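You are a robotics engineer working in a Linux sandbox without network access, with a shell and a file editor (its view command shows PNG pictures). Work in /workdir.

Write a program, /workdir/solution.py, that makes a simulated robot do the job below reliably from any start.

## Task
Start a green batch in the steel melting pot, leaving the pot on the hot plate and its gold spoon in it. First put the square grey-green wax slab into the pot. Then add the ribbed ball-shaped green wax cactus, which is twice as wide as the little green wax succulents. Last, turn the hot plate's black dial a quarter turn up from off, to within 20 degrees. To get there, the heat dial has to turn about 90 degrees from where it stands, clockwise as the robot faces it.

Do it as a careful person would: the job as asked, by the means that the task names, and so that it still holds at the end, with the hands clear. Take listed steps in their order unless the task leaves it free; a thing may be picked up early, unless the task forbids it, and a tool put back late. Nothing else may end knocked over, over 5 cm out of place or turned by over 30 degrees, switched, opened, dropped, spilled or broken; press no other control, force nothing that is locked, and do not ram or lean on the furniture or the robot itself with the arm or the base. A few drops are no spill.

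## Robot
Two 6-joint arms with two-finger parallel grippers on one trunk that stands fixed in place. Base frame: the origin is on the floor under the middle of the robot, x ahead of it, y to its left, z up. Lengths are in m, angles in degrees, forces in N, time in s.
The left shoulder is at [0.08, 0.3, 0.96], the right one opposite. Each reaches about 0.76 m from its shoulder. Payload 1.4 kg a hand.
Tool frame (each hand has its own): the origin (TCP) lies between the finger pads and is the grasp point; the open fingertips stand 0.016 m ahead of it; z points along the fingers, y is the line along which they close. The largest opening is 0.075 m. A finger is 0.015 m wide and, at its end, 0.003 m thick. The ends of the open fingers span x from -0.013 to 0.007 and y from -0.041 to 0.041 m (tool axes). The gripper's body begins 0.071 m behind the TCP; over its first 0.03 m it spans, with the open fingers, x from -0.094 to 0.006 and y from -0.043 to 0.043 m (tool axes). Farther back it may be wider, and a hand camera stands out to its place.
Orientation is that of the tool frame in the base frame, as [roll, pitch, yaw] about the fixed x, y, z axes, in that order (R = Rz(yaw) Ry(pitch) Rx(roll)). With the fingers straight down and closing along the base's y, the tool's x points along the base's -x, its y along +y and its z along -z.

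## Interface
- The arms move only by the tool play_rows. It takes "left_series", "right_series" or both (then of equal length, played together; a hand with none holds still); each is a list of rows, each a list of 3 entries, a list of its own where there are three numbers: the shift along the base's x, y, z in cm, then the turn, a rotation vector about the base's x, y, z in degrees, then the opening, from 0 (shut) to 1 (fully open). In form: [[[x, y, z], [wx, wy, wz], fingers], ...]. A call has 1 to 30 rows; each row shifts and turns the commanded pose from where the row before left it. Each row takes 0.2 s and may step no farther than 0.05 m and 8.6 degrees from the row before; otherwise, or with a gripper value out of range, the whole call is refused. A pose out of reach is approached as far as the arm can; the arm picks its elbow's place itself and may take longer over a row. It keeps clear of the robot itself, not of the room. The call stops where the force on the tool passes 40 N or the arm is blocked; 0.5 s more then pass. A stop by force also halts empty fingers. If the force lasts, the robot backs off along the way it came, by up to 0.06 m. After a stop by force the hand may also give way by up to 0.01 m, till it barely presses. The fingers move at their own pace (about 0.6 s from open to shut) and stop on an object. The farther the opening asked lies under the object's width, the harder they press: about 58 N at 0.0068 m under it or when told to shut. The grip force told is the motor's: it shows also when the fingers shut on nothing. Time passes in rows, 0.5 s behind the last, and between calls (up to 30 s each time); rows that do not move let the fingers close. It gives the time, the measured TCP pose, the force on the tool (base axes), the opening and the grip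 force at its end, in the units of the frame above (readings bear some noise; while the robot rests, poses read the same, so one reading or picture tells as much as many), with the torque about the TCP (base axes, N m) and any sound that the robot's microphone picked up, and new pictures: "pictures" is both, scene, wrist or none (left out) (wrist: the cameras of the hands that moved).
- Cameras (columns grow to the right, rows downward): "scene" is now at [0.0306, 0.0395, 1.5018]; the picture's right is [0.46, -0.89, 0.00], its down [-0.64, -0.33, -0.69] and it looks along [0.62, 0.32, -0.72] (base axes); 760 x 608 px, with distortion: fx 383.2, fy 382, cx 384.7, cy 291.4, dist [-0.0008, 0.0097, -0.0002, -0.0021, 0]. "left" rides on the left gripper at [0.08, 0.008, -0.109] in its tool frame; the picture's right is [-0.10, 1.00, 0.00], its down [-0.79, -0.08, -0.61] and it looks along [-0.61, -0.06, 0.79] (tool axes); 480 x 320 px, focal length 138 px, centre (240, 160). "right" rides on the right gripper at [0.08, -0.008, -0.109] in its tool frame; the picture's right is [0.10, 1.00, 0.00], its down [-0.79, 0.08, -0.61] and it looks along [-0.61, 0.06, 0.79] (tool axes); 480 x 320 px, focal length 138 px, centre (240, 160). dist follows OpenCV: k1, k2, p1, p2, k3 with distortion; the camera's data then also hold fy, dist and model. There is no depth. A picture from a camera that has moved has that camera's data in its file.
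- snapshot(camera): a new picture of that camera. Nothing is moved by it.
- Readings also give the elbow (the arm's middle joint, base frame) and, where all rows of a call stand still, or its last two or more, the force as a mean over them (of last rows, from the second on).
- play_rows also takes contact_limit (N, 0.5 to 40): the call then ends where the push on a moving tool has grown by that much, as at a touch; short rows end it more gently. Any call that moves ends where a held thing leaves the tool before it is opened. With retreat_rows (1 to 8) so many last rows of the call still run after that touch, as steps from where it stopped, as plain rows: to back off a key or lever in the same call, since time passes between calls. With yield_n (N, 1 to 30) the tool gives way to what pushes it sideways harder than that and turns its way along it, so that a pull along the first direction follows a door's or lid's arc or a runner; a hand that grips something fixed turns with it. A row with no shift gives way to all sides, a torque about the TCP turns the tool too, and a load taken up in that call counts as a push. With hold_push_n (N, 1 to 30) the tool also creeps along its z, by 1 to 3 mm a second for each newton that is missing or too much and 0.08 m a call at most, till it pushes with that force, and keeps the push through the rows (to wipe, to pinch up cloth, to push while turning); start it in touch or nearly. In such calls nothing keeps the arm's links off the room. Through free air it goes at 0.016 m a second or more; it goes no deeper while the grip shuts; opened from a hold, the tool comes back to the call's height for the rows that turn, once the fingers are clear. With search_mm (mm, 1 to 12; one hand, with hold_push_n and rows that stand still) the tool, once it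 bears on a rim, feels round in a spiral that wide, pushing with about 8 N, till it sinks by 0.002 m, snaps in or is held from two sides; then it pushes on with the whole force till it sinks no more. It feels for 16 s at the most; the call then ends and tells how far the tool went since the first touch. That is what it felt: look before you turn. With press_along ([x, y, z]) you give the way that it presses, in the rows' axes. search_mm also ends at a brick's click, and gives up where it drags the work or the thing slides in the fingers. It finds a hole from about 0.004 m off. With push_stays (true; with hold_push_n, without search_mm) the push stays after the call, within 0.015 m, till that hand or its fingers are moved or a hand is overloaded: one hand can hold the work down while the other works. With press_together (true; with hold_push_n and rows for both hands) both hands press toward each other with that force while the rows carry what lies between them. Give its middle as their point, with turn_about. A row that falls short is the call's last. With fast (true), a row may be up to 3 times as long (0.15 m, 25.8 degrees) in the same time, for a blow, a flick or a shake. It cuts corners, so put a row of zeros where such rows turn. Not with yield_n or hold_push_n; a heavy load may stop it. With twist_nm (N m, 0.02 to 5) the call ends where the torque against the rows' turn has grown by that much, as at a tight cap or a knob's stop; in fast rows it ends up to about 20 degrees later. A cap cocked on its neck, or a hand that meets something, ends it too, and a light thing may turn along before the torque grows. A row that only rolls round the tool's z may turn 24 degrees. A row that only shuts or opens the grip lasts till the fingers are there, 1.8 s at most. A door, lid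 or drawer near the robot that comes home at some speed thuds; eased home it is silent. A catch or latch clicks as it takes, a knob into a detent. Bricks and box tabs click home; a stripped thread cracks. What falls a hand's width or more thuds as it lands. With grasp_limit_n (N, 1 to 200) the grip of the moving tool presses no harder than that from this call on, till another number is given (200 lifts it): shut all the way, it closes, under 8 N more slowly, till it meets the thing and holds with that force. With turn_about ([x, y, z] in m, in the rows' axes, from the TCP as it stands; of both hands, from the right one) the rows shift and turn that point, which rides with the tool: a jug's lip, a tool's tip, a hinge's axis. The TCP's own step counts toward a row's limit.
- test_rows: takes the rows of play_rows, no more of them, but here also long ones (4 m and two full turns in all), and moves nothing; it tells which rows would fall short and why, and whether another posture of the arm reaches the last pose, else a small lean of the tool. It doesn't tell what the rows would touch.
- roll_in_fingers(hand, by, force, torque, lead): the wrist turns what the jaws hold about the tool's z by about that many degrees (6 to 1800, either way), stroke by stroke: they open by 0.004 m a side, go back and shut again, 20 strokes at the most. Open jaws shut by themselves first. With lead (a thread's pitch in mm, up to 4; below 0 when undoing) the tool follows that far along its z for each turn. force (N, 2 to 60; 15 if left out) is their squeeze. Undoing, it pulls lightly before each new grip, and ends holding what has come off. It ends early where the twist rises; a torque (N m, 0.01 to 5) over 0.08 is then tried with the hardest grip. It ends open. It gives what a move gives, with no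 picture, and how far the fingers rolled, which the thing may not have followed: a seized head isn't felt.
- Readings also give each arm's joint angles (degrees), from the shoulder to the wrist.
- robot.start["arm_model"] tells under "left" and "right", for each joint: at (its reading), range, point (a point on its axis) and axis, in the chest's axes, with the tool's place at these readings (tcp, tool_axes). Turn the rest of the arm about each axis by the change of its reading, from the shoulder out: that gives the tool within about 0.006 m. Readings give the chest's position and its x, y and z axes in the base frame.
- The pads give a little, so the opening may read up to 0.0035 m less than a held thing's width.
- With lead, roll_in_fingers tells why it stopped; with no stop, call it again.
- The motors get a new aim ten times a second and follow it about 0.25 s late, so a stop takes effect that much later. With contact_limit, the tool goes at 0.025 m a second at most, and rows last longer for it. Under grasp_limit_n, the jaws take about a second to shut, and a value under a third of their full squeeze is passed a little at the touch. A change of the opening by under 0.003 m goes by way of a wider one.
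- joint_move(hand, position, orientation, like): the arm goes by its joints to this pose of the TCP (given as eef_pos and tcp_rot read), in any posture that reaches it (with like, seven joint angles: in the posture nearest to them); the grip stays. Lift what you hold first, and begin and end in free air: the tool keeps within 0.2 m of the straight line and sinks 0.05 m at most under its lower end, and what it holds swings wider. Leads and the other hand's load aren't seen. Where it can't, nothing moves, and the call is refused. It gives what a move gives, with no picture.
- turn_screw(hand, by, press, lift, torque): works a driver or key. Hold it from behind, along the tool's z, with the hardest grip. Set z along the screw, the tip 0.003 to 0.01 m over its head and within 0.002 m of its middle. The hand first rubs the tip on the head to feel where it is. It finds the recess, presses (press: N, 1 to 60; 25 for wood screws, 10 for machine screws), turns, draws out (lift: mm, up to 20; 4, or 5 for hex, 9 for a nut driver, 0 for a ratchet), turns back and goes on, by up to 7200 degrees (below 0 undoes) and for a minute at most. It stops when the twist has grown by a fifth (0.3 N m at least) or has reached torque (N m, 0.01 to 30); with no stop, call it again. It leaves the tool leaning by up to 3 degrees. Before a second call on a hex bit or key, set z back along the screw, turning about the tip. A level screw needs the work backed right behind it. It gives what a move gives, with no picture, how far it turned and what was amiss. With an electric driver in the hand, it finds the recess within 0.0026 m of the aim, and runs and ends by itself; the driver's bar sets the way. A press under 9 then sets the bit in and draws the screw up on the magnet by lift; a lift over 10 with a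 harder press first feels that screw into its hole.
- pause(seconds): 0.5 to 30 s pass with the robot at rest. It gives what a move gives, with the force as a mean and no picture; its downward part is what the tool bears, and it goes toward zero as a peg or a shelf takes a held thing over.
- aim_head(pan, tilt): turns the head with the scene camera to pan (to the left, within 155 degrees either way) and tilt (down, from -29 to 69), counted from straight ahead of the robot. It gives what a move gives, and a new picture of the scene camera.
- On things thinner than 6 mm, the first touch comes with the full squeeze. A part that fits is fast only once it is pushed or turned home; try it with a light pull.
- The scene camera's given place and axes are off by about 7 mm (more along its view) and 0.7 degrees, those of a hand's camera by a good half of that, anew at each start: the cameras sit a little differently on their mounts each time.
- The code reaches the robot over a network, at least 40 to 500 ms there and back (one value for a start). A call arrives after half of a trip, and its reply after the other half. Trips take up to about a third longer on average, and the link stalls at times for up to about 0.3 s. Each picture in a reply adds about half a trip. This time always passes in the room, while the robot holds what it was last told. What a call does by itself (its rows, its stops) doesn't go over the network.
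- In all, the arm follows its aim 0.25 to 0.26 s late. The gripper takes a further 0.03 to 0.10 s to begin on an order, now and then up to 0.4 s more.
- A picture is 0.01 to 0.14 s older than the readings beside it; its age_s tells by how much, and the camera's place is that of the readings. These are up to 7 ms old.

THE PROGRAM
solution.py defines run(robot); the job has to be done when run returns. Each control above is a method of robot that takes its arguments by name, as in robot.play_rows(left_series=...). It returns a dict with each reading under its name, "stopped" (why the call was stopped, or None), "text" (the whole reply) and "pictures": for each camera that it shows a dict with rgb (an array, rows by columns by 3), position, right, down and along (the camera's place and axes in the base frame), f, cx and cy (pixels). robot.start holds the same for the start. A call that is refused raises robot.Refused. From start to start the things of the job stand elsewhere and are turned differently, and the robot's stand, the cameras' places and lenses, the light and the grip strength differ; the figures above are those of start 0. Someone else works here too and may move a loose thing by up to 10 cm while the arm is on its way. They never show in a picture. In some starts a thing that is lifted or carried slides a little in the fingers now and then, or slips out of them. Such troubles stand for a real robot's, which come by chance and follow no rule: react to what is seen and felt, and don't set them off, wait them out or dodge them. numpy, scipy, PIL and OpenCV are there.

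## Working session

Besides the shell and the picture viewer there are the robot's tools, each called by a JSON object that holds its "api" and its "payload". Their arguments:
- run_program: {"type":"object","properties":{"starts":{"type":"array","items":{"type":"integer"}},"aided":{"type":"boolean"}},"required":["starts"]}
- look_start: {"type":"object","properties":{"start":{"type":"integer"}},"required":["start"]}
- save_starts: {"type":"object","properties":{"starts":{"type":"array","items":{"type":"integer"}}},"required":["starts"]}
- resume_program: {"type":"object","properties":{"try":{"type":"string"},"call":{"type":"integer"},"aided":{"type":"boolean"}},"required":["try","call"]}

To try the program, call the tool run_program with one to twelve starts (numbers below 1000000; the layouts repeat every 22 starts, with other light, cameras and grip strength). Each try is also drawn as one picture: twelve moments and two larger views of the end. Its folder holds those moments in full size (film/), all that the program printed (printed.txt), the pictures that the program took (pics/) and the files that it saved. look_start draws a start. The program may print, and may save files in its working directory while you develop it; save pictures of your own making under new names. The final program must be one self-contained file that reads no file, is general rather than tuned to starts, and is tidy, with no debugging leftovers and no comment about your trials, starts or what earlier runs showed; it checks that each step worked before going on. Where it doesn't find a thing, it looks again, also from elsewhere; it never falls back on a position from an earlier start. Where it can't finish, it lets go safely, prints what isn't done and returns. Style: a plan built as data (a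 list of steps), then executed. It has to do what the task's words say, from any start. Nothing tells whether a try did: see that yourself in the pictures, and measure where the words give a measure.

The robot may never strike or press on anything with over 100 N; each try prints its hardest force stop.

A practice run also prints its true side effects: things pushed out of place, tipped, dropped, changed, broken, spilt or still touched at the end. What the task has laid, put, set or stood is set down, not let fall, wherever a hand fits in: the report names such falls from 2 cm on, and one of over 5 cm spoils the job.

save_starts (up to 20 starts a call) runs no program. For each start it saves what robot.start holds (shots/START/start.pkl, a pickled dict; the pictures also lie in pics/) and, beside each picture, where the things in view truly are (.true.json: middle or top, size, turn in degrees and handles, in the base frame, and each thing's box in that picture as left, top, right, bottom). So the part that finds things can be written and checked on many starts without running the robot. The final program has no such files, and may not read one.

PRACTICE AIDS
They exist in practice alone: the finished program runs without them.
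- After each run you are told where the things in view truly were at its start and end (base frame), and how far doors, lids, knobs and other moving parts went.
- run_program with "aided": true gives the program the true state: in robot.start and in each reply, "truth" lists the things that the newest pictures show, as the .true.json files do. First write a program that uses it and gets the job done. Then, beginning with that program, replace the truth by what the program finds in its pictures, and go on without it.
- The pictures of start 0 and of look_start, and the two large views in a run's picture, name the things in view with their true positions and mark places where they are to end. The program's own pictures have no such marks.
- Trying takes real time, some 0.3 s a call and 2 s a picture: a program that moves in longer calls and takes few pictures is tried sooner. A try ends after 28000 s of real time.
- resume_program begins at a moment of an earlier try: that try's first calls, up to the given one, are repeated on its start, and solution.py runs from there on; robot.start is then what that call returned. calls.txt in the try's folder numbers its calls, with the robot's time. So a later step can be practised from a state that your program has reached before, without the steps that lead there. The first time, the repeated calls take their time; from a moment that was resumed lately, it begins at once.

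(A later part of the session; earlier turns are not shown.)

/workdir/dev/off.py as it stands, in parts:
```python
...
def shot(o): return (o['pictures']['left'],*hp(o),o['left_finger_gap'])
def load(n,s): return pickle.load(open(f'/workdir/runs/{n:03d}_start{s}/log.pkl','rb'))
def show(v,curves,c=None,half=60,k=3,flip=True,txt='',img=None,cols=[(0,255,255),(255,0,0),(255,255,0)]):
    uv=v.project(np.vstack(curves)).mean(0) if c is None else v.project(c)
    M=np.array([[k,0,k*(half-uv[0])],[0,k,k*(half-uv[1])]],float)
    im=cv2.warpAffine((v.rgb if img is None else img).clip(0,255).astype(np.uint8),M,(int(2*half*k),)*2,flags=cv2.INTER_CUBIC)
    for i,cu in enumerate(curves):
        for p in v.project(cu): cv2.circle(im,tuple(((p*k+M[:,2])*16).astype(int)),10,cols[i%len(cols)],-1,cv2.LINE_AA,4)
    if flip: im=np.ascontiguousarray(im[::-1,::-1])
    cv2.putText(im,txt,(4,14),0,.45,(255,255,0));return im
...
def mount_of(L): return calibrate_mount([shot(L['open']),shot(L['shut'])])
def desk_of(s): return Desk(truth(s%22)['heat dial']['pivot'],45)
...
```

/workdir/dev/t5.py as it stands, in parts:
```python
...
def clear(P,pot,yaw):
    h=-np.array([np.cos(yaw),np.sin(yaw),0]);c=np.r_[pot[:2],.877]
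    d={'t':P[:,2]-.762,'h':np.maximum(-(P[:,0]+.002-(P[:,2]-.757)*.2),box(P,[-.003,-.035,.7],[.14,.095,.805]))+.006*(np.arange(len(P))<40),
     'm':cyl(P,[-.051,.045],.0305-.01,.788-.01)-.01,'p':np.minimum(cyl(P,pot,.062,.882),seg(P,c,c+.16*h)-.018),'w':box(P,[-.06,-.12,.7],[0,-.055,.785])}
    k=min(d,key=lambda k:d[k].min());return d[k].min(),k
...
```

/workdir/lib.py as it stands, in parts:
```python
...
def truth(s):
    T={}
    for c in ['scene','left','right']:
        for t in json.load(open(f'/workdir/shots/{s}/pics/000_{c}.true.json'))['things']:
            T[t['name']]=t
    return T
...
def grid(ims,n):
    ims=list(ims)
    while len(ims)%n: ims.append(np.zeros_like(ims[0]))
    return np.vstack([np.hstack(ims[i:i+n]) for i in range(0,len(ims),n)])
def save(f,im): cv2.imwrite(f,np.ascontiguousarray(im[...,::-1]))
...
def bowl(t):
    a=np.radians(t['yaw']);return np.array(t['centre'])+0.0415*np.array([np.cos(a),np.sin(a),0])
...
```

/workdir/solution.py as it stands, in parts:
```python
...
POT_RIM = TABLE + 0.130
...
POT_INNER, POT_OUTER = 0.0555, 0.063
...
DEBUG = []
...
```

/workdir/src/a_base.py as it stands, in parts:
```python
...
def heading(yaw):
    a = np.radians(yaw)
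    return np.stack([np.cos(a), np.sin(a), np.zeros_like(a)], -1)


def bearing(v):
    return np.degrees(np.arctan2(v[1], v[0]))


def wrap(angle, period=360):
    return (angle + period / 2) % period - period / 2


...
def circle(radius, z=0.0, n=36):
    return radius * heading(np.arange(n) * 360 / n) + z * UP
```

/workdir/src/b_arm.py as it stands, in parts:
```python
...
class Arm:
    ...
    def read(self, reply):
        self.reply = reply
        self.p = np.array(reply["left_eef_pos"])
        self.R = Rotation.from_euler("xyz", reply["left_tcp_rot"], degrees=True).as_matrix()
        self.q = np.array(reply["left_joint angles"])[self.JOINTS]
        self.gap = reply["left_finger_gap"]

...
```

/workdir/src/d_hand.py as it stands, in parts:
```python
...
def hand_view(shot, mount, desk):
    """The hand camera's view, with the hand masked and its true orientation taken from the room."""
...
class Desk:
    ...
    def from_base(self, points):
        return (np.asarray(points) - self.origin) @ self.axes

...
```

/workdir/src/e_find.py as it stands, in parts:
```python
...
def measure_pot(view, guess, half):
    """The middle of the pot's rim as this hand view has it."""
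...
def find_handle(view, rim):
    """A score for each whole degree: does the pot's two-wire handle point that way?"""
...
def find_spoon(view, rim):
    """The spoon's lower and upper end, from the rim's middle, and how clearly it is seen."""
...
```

View /tmp/a.png

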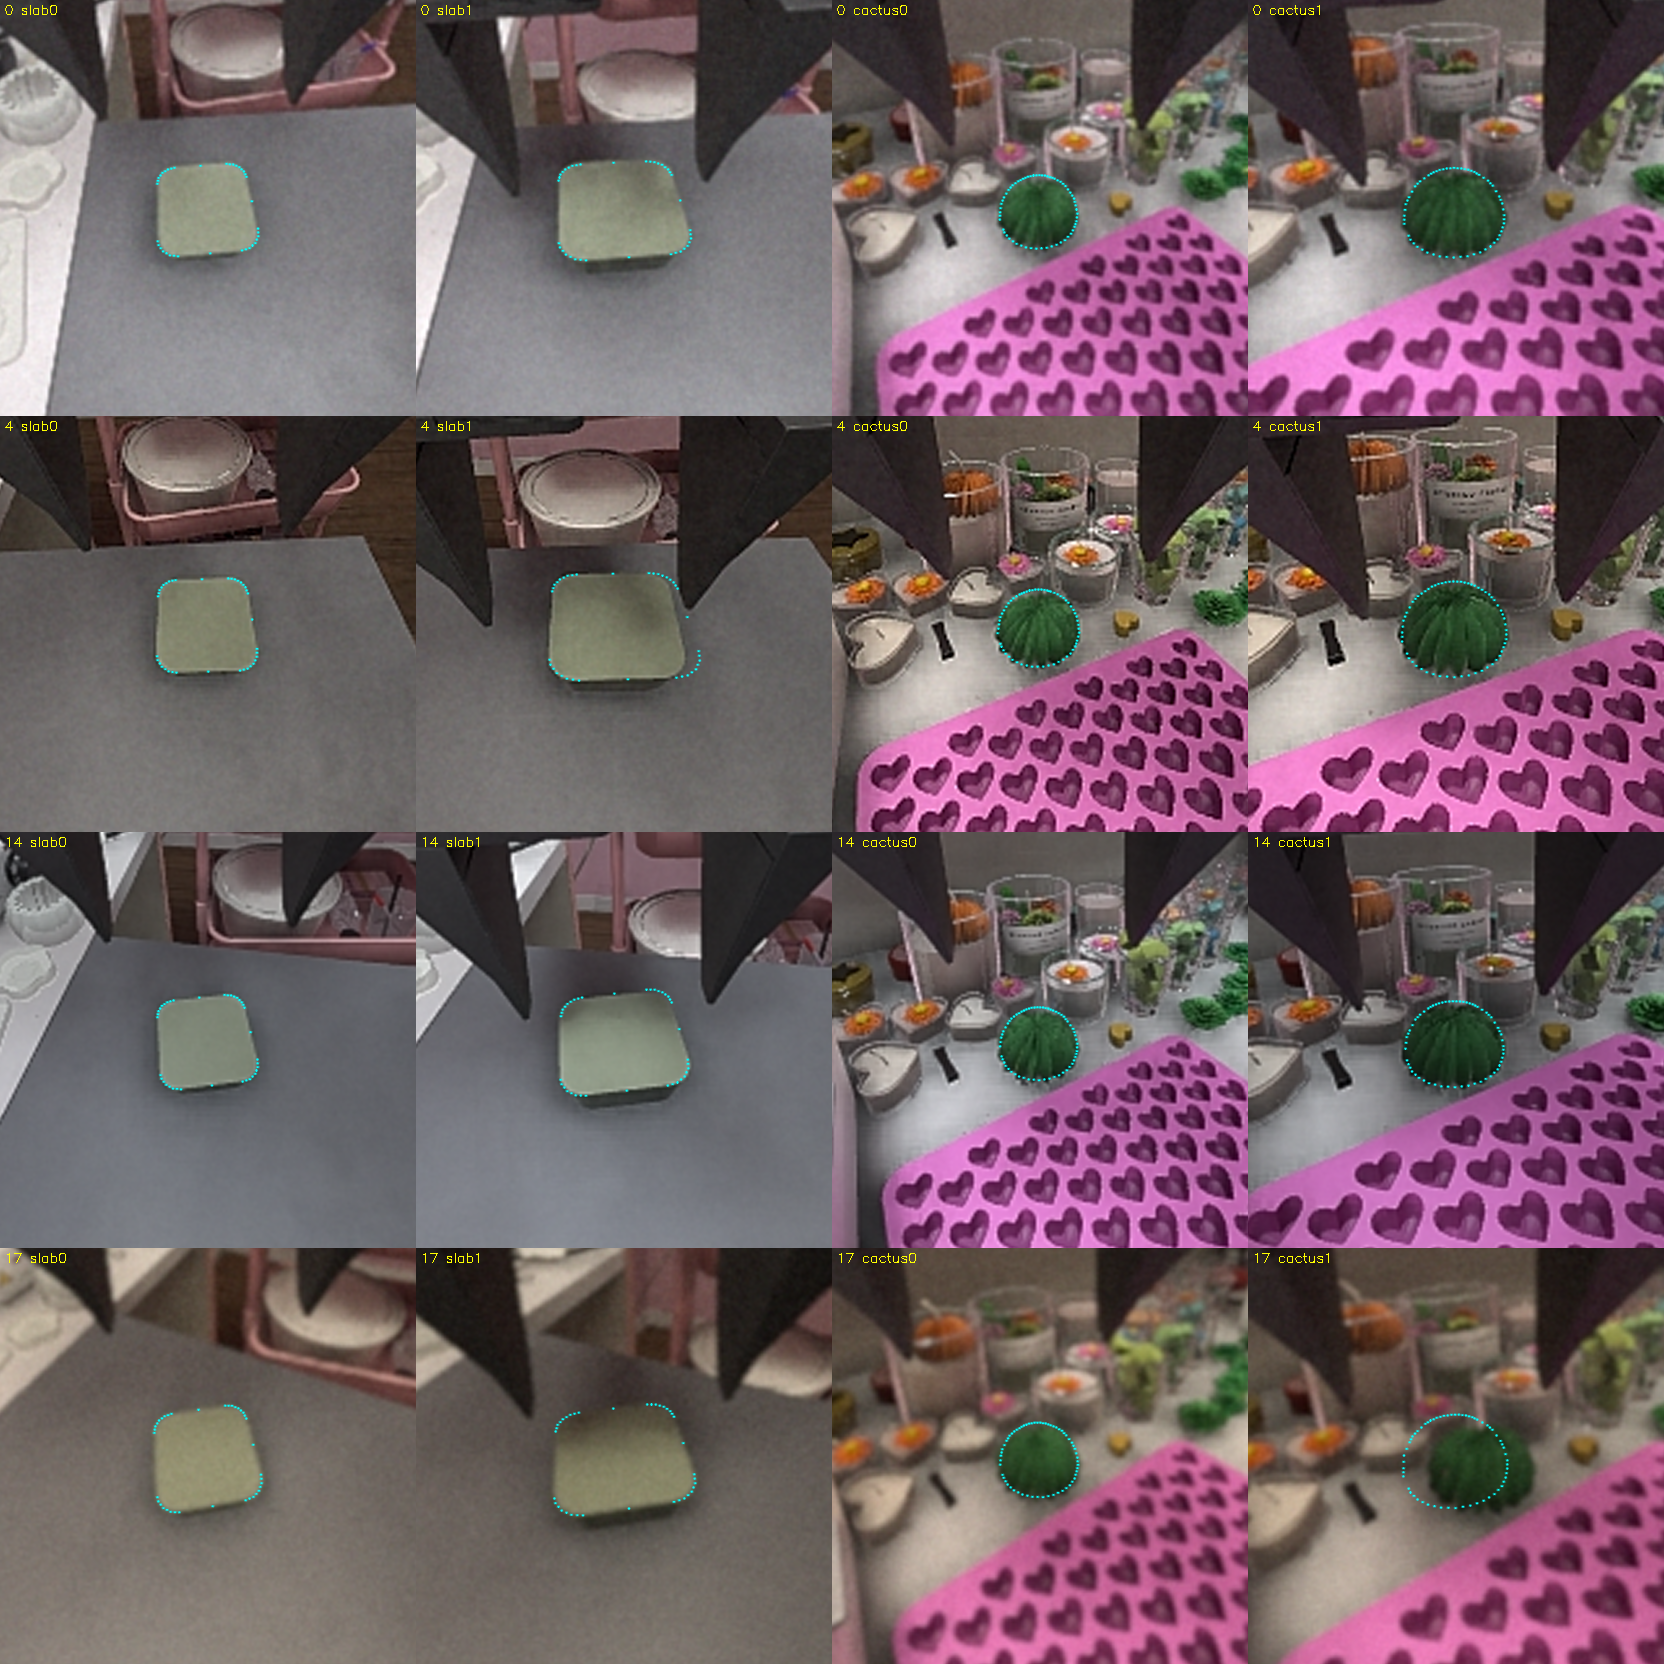

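```bash
cd /workdir; cat > /tmp/a.py <<'E'
exec(open('/workdir/dev/off.py').read())
ims=[]
print([(s,round(wrap(truth(s)['steel melting pot']['yaw']+180)%360),(desk_of(s).from_base(bowl(truth(s)['steel melting pot']))[:2]*1e3).round().tolist()) for s in range(22) if abs(truth(s)['steel melting pot']['yaw']+43)>1])
for s in (0,4,14,17):
    L=load(9,s);m=mount_of(L);d0=desk_of(s);T=truth(s);c=bowl(T['steel melting pot']);c[2]=POT_RIM
    for k in ('pot0','pot1','dial0'):
        v=hand_view(shot(L[k]),m,d0);DEBUG.clear()
        r=measure_pot(v,c,.025)
        rr=c if r is None else r
        h=find_handle(v,rr);sp,sc=find_spoon(v,rr)
        print(s,k,'tcp',(v.tcp-c).round(3),r is not None and ((r-c)*1e3).round(1),DEBUG,'handle',h.argmax(),round(h.max(),2),(T['steel melting pot']['yaw']+180)%360,'spoon',round(bearing(sp[1]-sp[0])),round(sc,2))
        ims.append(show(v,[rr+circle(POT_INNER,-.002,50),rr+np.linspace(.07,.177,15)[:,None]*heading(h.argmax()*1.),rr+np.linspace(*sp,20)],c=rr,half=130,k=1.8,txt=f'{s} {k}'))
save('/tmp/a.png',grid(ims,4))
E
python3 /tmp/a.py
```

```text
[(4, 144, [84.0, -8.0]), (14, 207, [107.0, 48.0]), (16, 175, [104.0, 20.0]), (17, 179, [106.0, 26.0]), (19, 129, [71.0, -7.0])]Traceback (most recent call last):
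  File "/tmp/a.py", line 8, in <module>
    r=measure_pot(v,c,.025)
  File "/workdir/src/e_find.py", line 181, in measure_pot
    centre = spot_pot(view, guess, half, 0.003)
  File "/workdir/src/e_find.py", line 174, in spot_pot
    offset, best = best_offset(score, half, step)
                   ~~~~~~~~~~~^^^^^^^^^^^^^^^^^^^
  File "/workdir/src/e_find.py", line 43, in best_offset
    offsets = lattice(half, step)
  File "/workdir/src/e_find.py", line 27, in lattice
    axes = [step * np.arange(-int(h / step), int(h / step) + 1) for h in half]
                                                                         ^^^^
TypeError: 'float' object is not iterable
```

View /tmp/a.png

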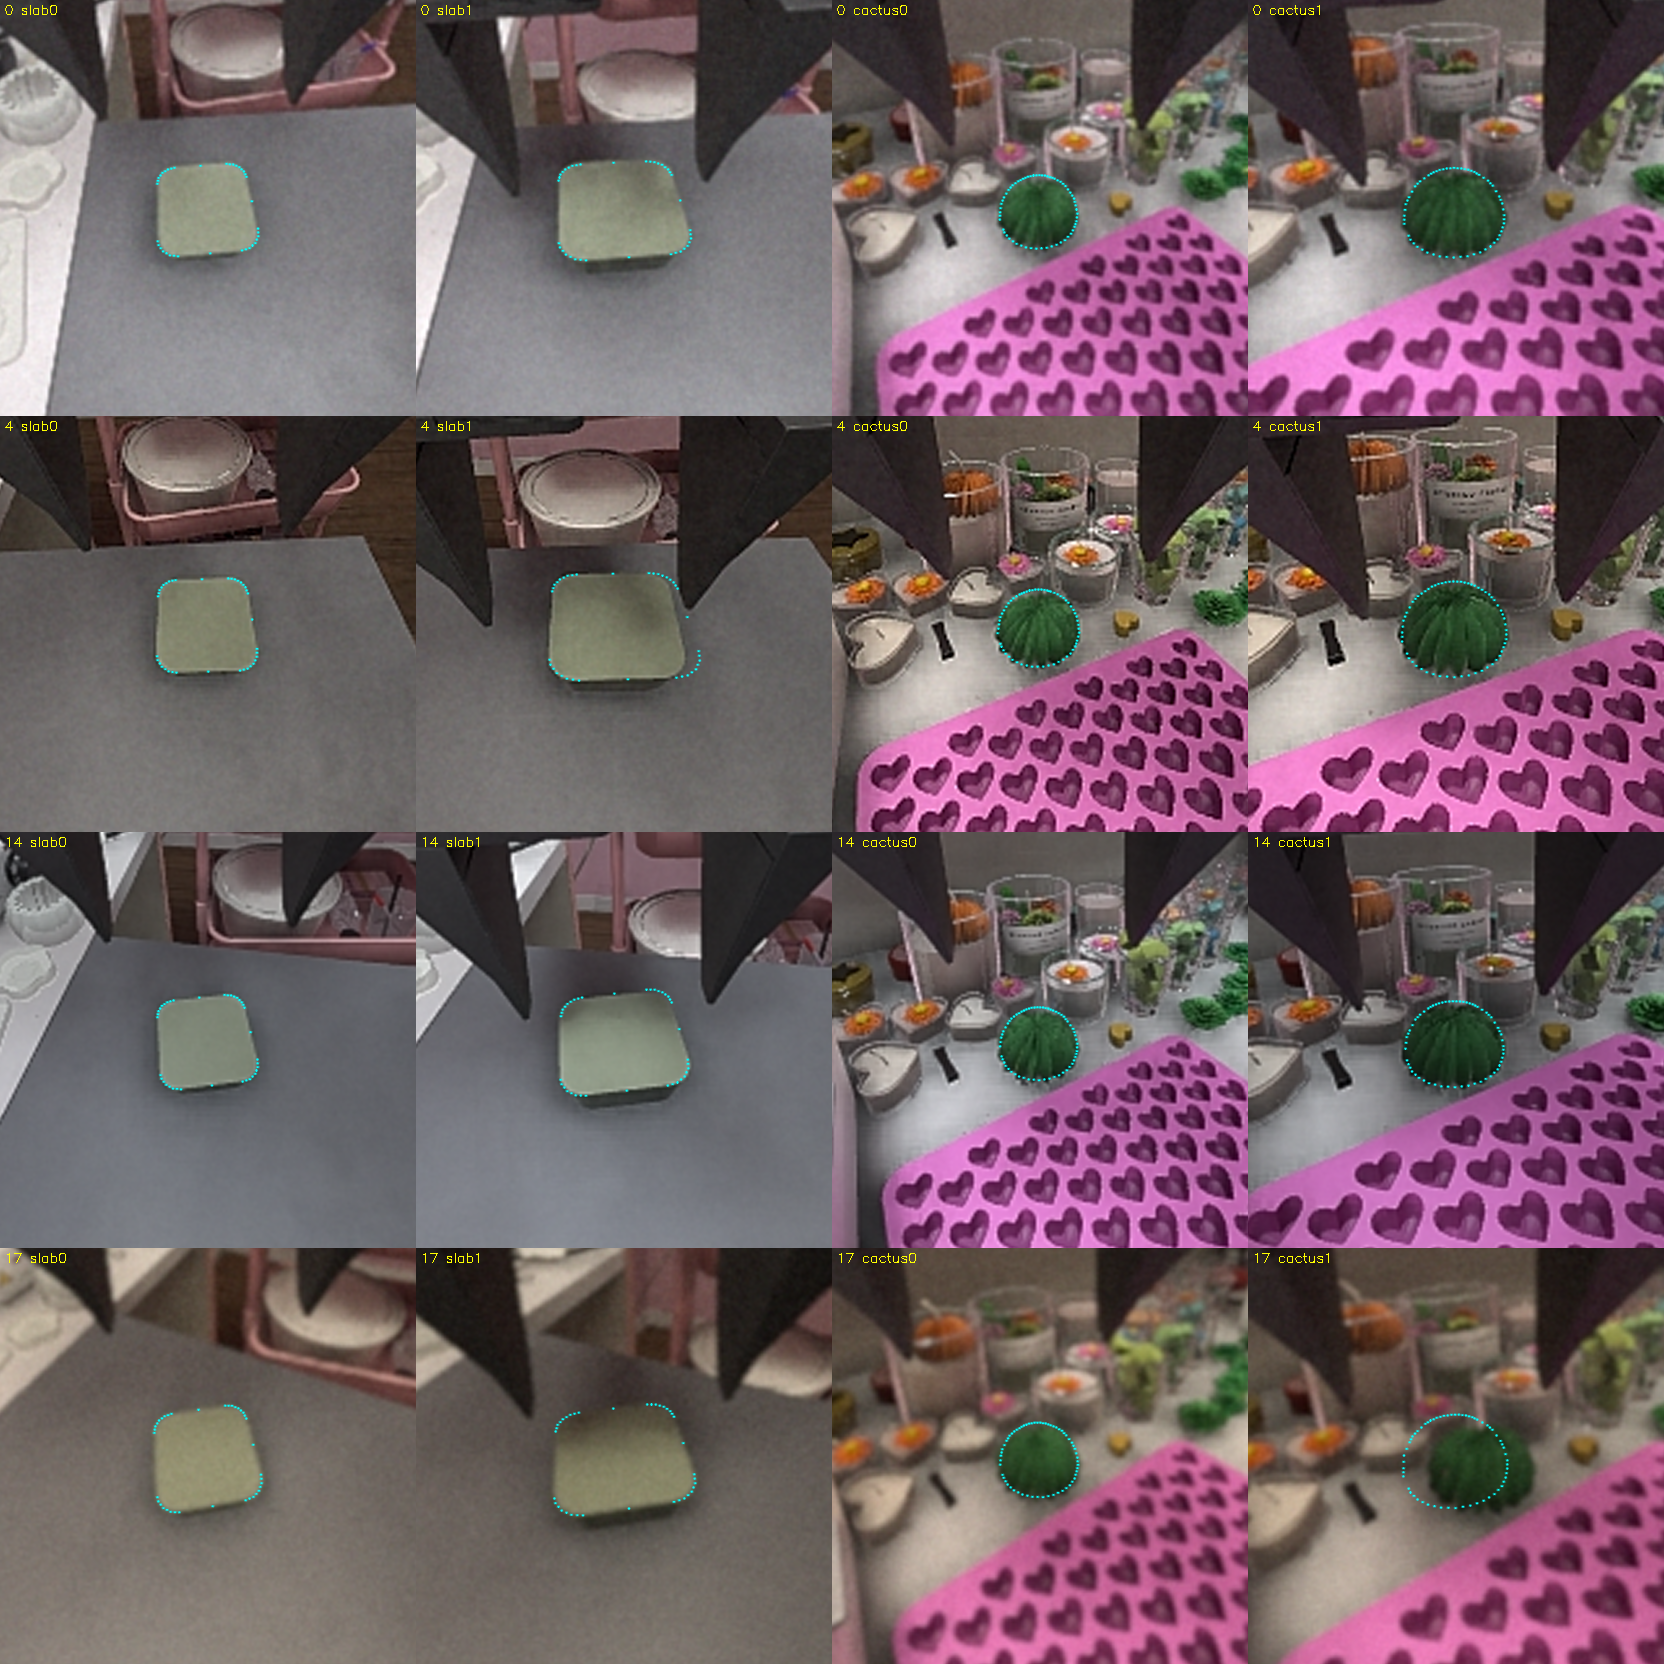

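```bash
cd /workdir; sed -i 's/centre = spot_pot(view, guess, half, 0.003)/centre = spot_pot(view, guess, (half,) * 3, 0.003)/' src/e_find.py; rm /tmp/a.png; time python3 /tmp/a.py
```

```text
[(4, 144, [84.0, -8.0]), (14, 207, [107.0, 48.0]), (16, 175, [104.0, 20.0]), (17, 179, [106.0, 26.0]), (19, 129, [71.0, -7.0])]
0 pot0 tcp [-0.03   0.005  0.105] [ 1.6 -6.   4.4] [0.79, (0.79, [4.6, -0.0, -3.1])] handle 312 0.2 137.0 spoon -84 0.39
0 pot1 tcp [-0.011  0.002  0.063] [ 1.1 -4.8  3.6] [0.68, (0.74, [7.1, 2.7, -2.4])] handle 316 0.18 137.0 spoon -88 0.36
0 dial0 tcp [-0.106 -0.115  0.004] False [0.28, (0.34, [1.3, 1.5, 2.9])] handle 17 0.16 137.0 spoon 125 0.01
4 pot0 tcp [-0.029  0.006  0.103] [-0.5  1.1 11.1] [0.84, (0.73, [2.5, -0.4, -0.9])] handle 315 0.19 144.0 spoon -78 0.4
4 pot1 tcp [-0.01   0.001  0.058] [ 0.8 -1.5 10.9] [0.78, (0.66, [3.8, 1.5, -1.1])] handle 315 0.2 144.0 spoon -85 0.39
4 dial0 tcp [-0.136 -0.097  0.008] [26.3 13.2  2. ] [0.26, (0.56, [-0.7, -0.3, -4.0])] handle 36 0.17 144.0 spoon 52 0.03
14 pot0 tcp [-0.029  0.003  0.098] [ 2.4 -0.4 -4.1] [0.85, (0.83, [2.4, -1.9, -1.1])] handle 207 0.22 207.0 spoon -19 0.34
14 pot1 tcp [-0.009  0.002  0.063] [ 2.1  0.5 -4.6] [0.85, (0.81, [2.1, 0.5, -0.1])] handle 208 0.2 207.0 spoon -16 0.37
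14 dial0 tcp [-0.113 -0.153  0.007] [-0.5 -3.2 -3.1] [0.47, (0.63, [-0.5, -0.2, -0.1])] handle 210 0.18 207.0 spoon -14 0.13
17 pot0 tcp [-0.031 -0.003  0.102] [ 13.1  -4.7 -15. ] [0.86, (0.78, [4.1, 1.3, -3.0])] handle 341 0.16 179.0 spoon -44 0.29
17 pot1 tcp [-0.008  0.001  0.069] [ 18.6  -1.  -14.3] [0.83, (0.79, [3.6, 0.5, -0.8])] handle 344 0.15 179.0 spoon -43 0.33
17 dial0 tcp [-0.127 -0.135  0.008] [ -6.5  17.6 -18.4] [0.29, (0.43, [-0.5, 1.1, -0.4])] handle 235 0.09 179.0 spoon 115 0.01
real	0m6.473s
user	0m6.202s
sys	0m0.401s
```

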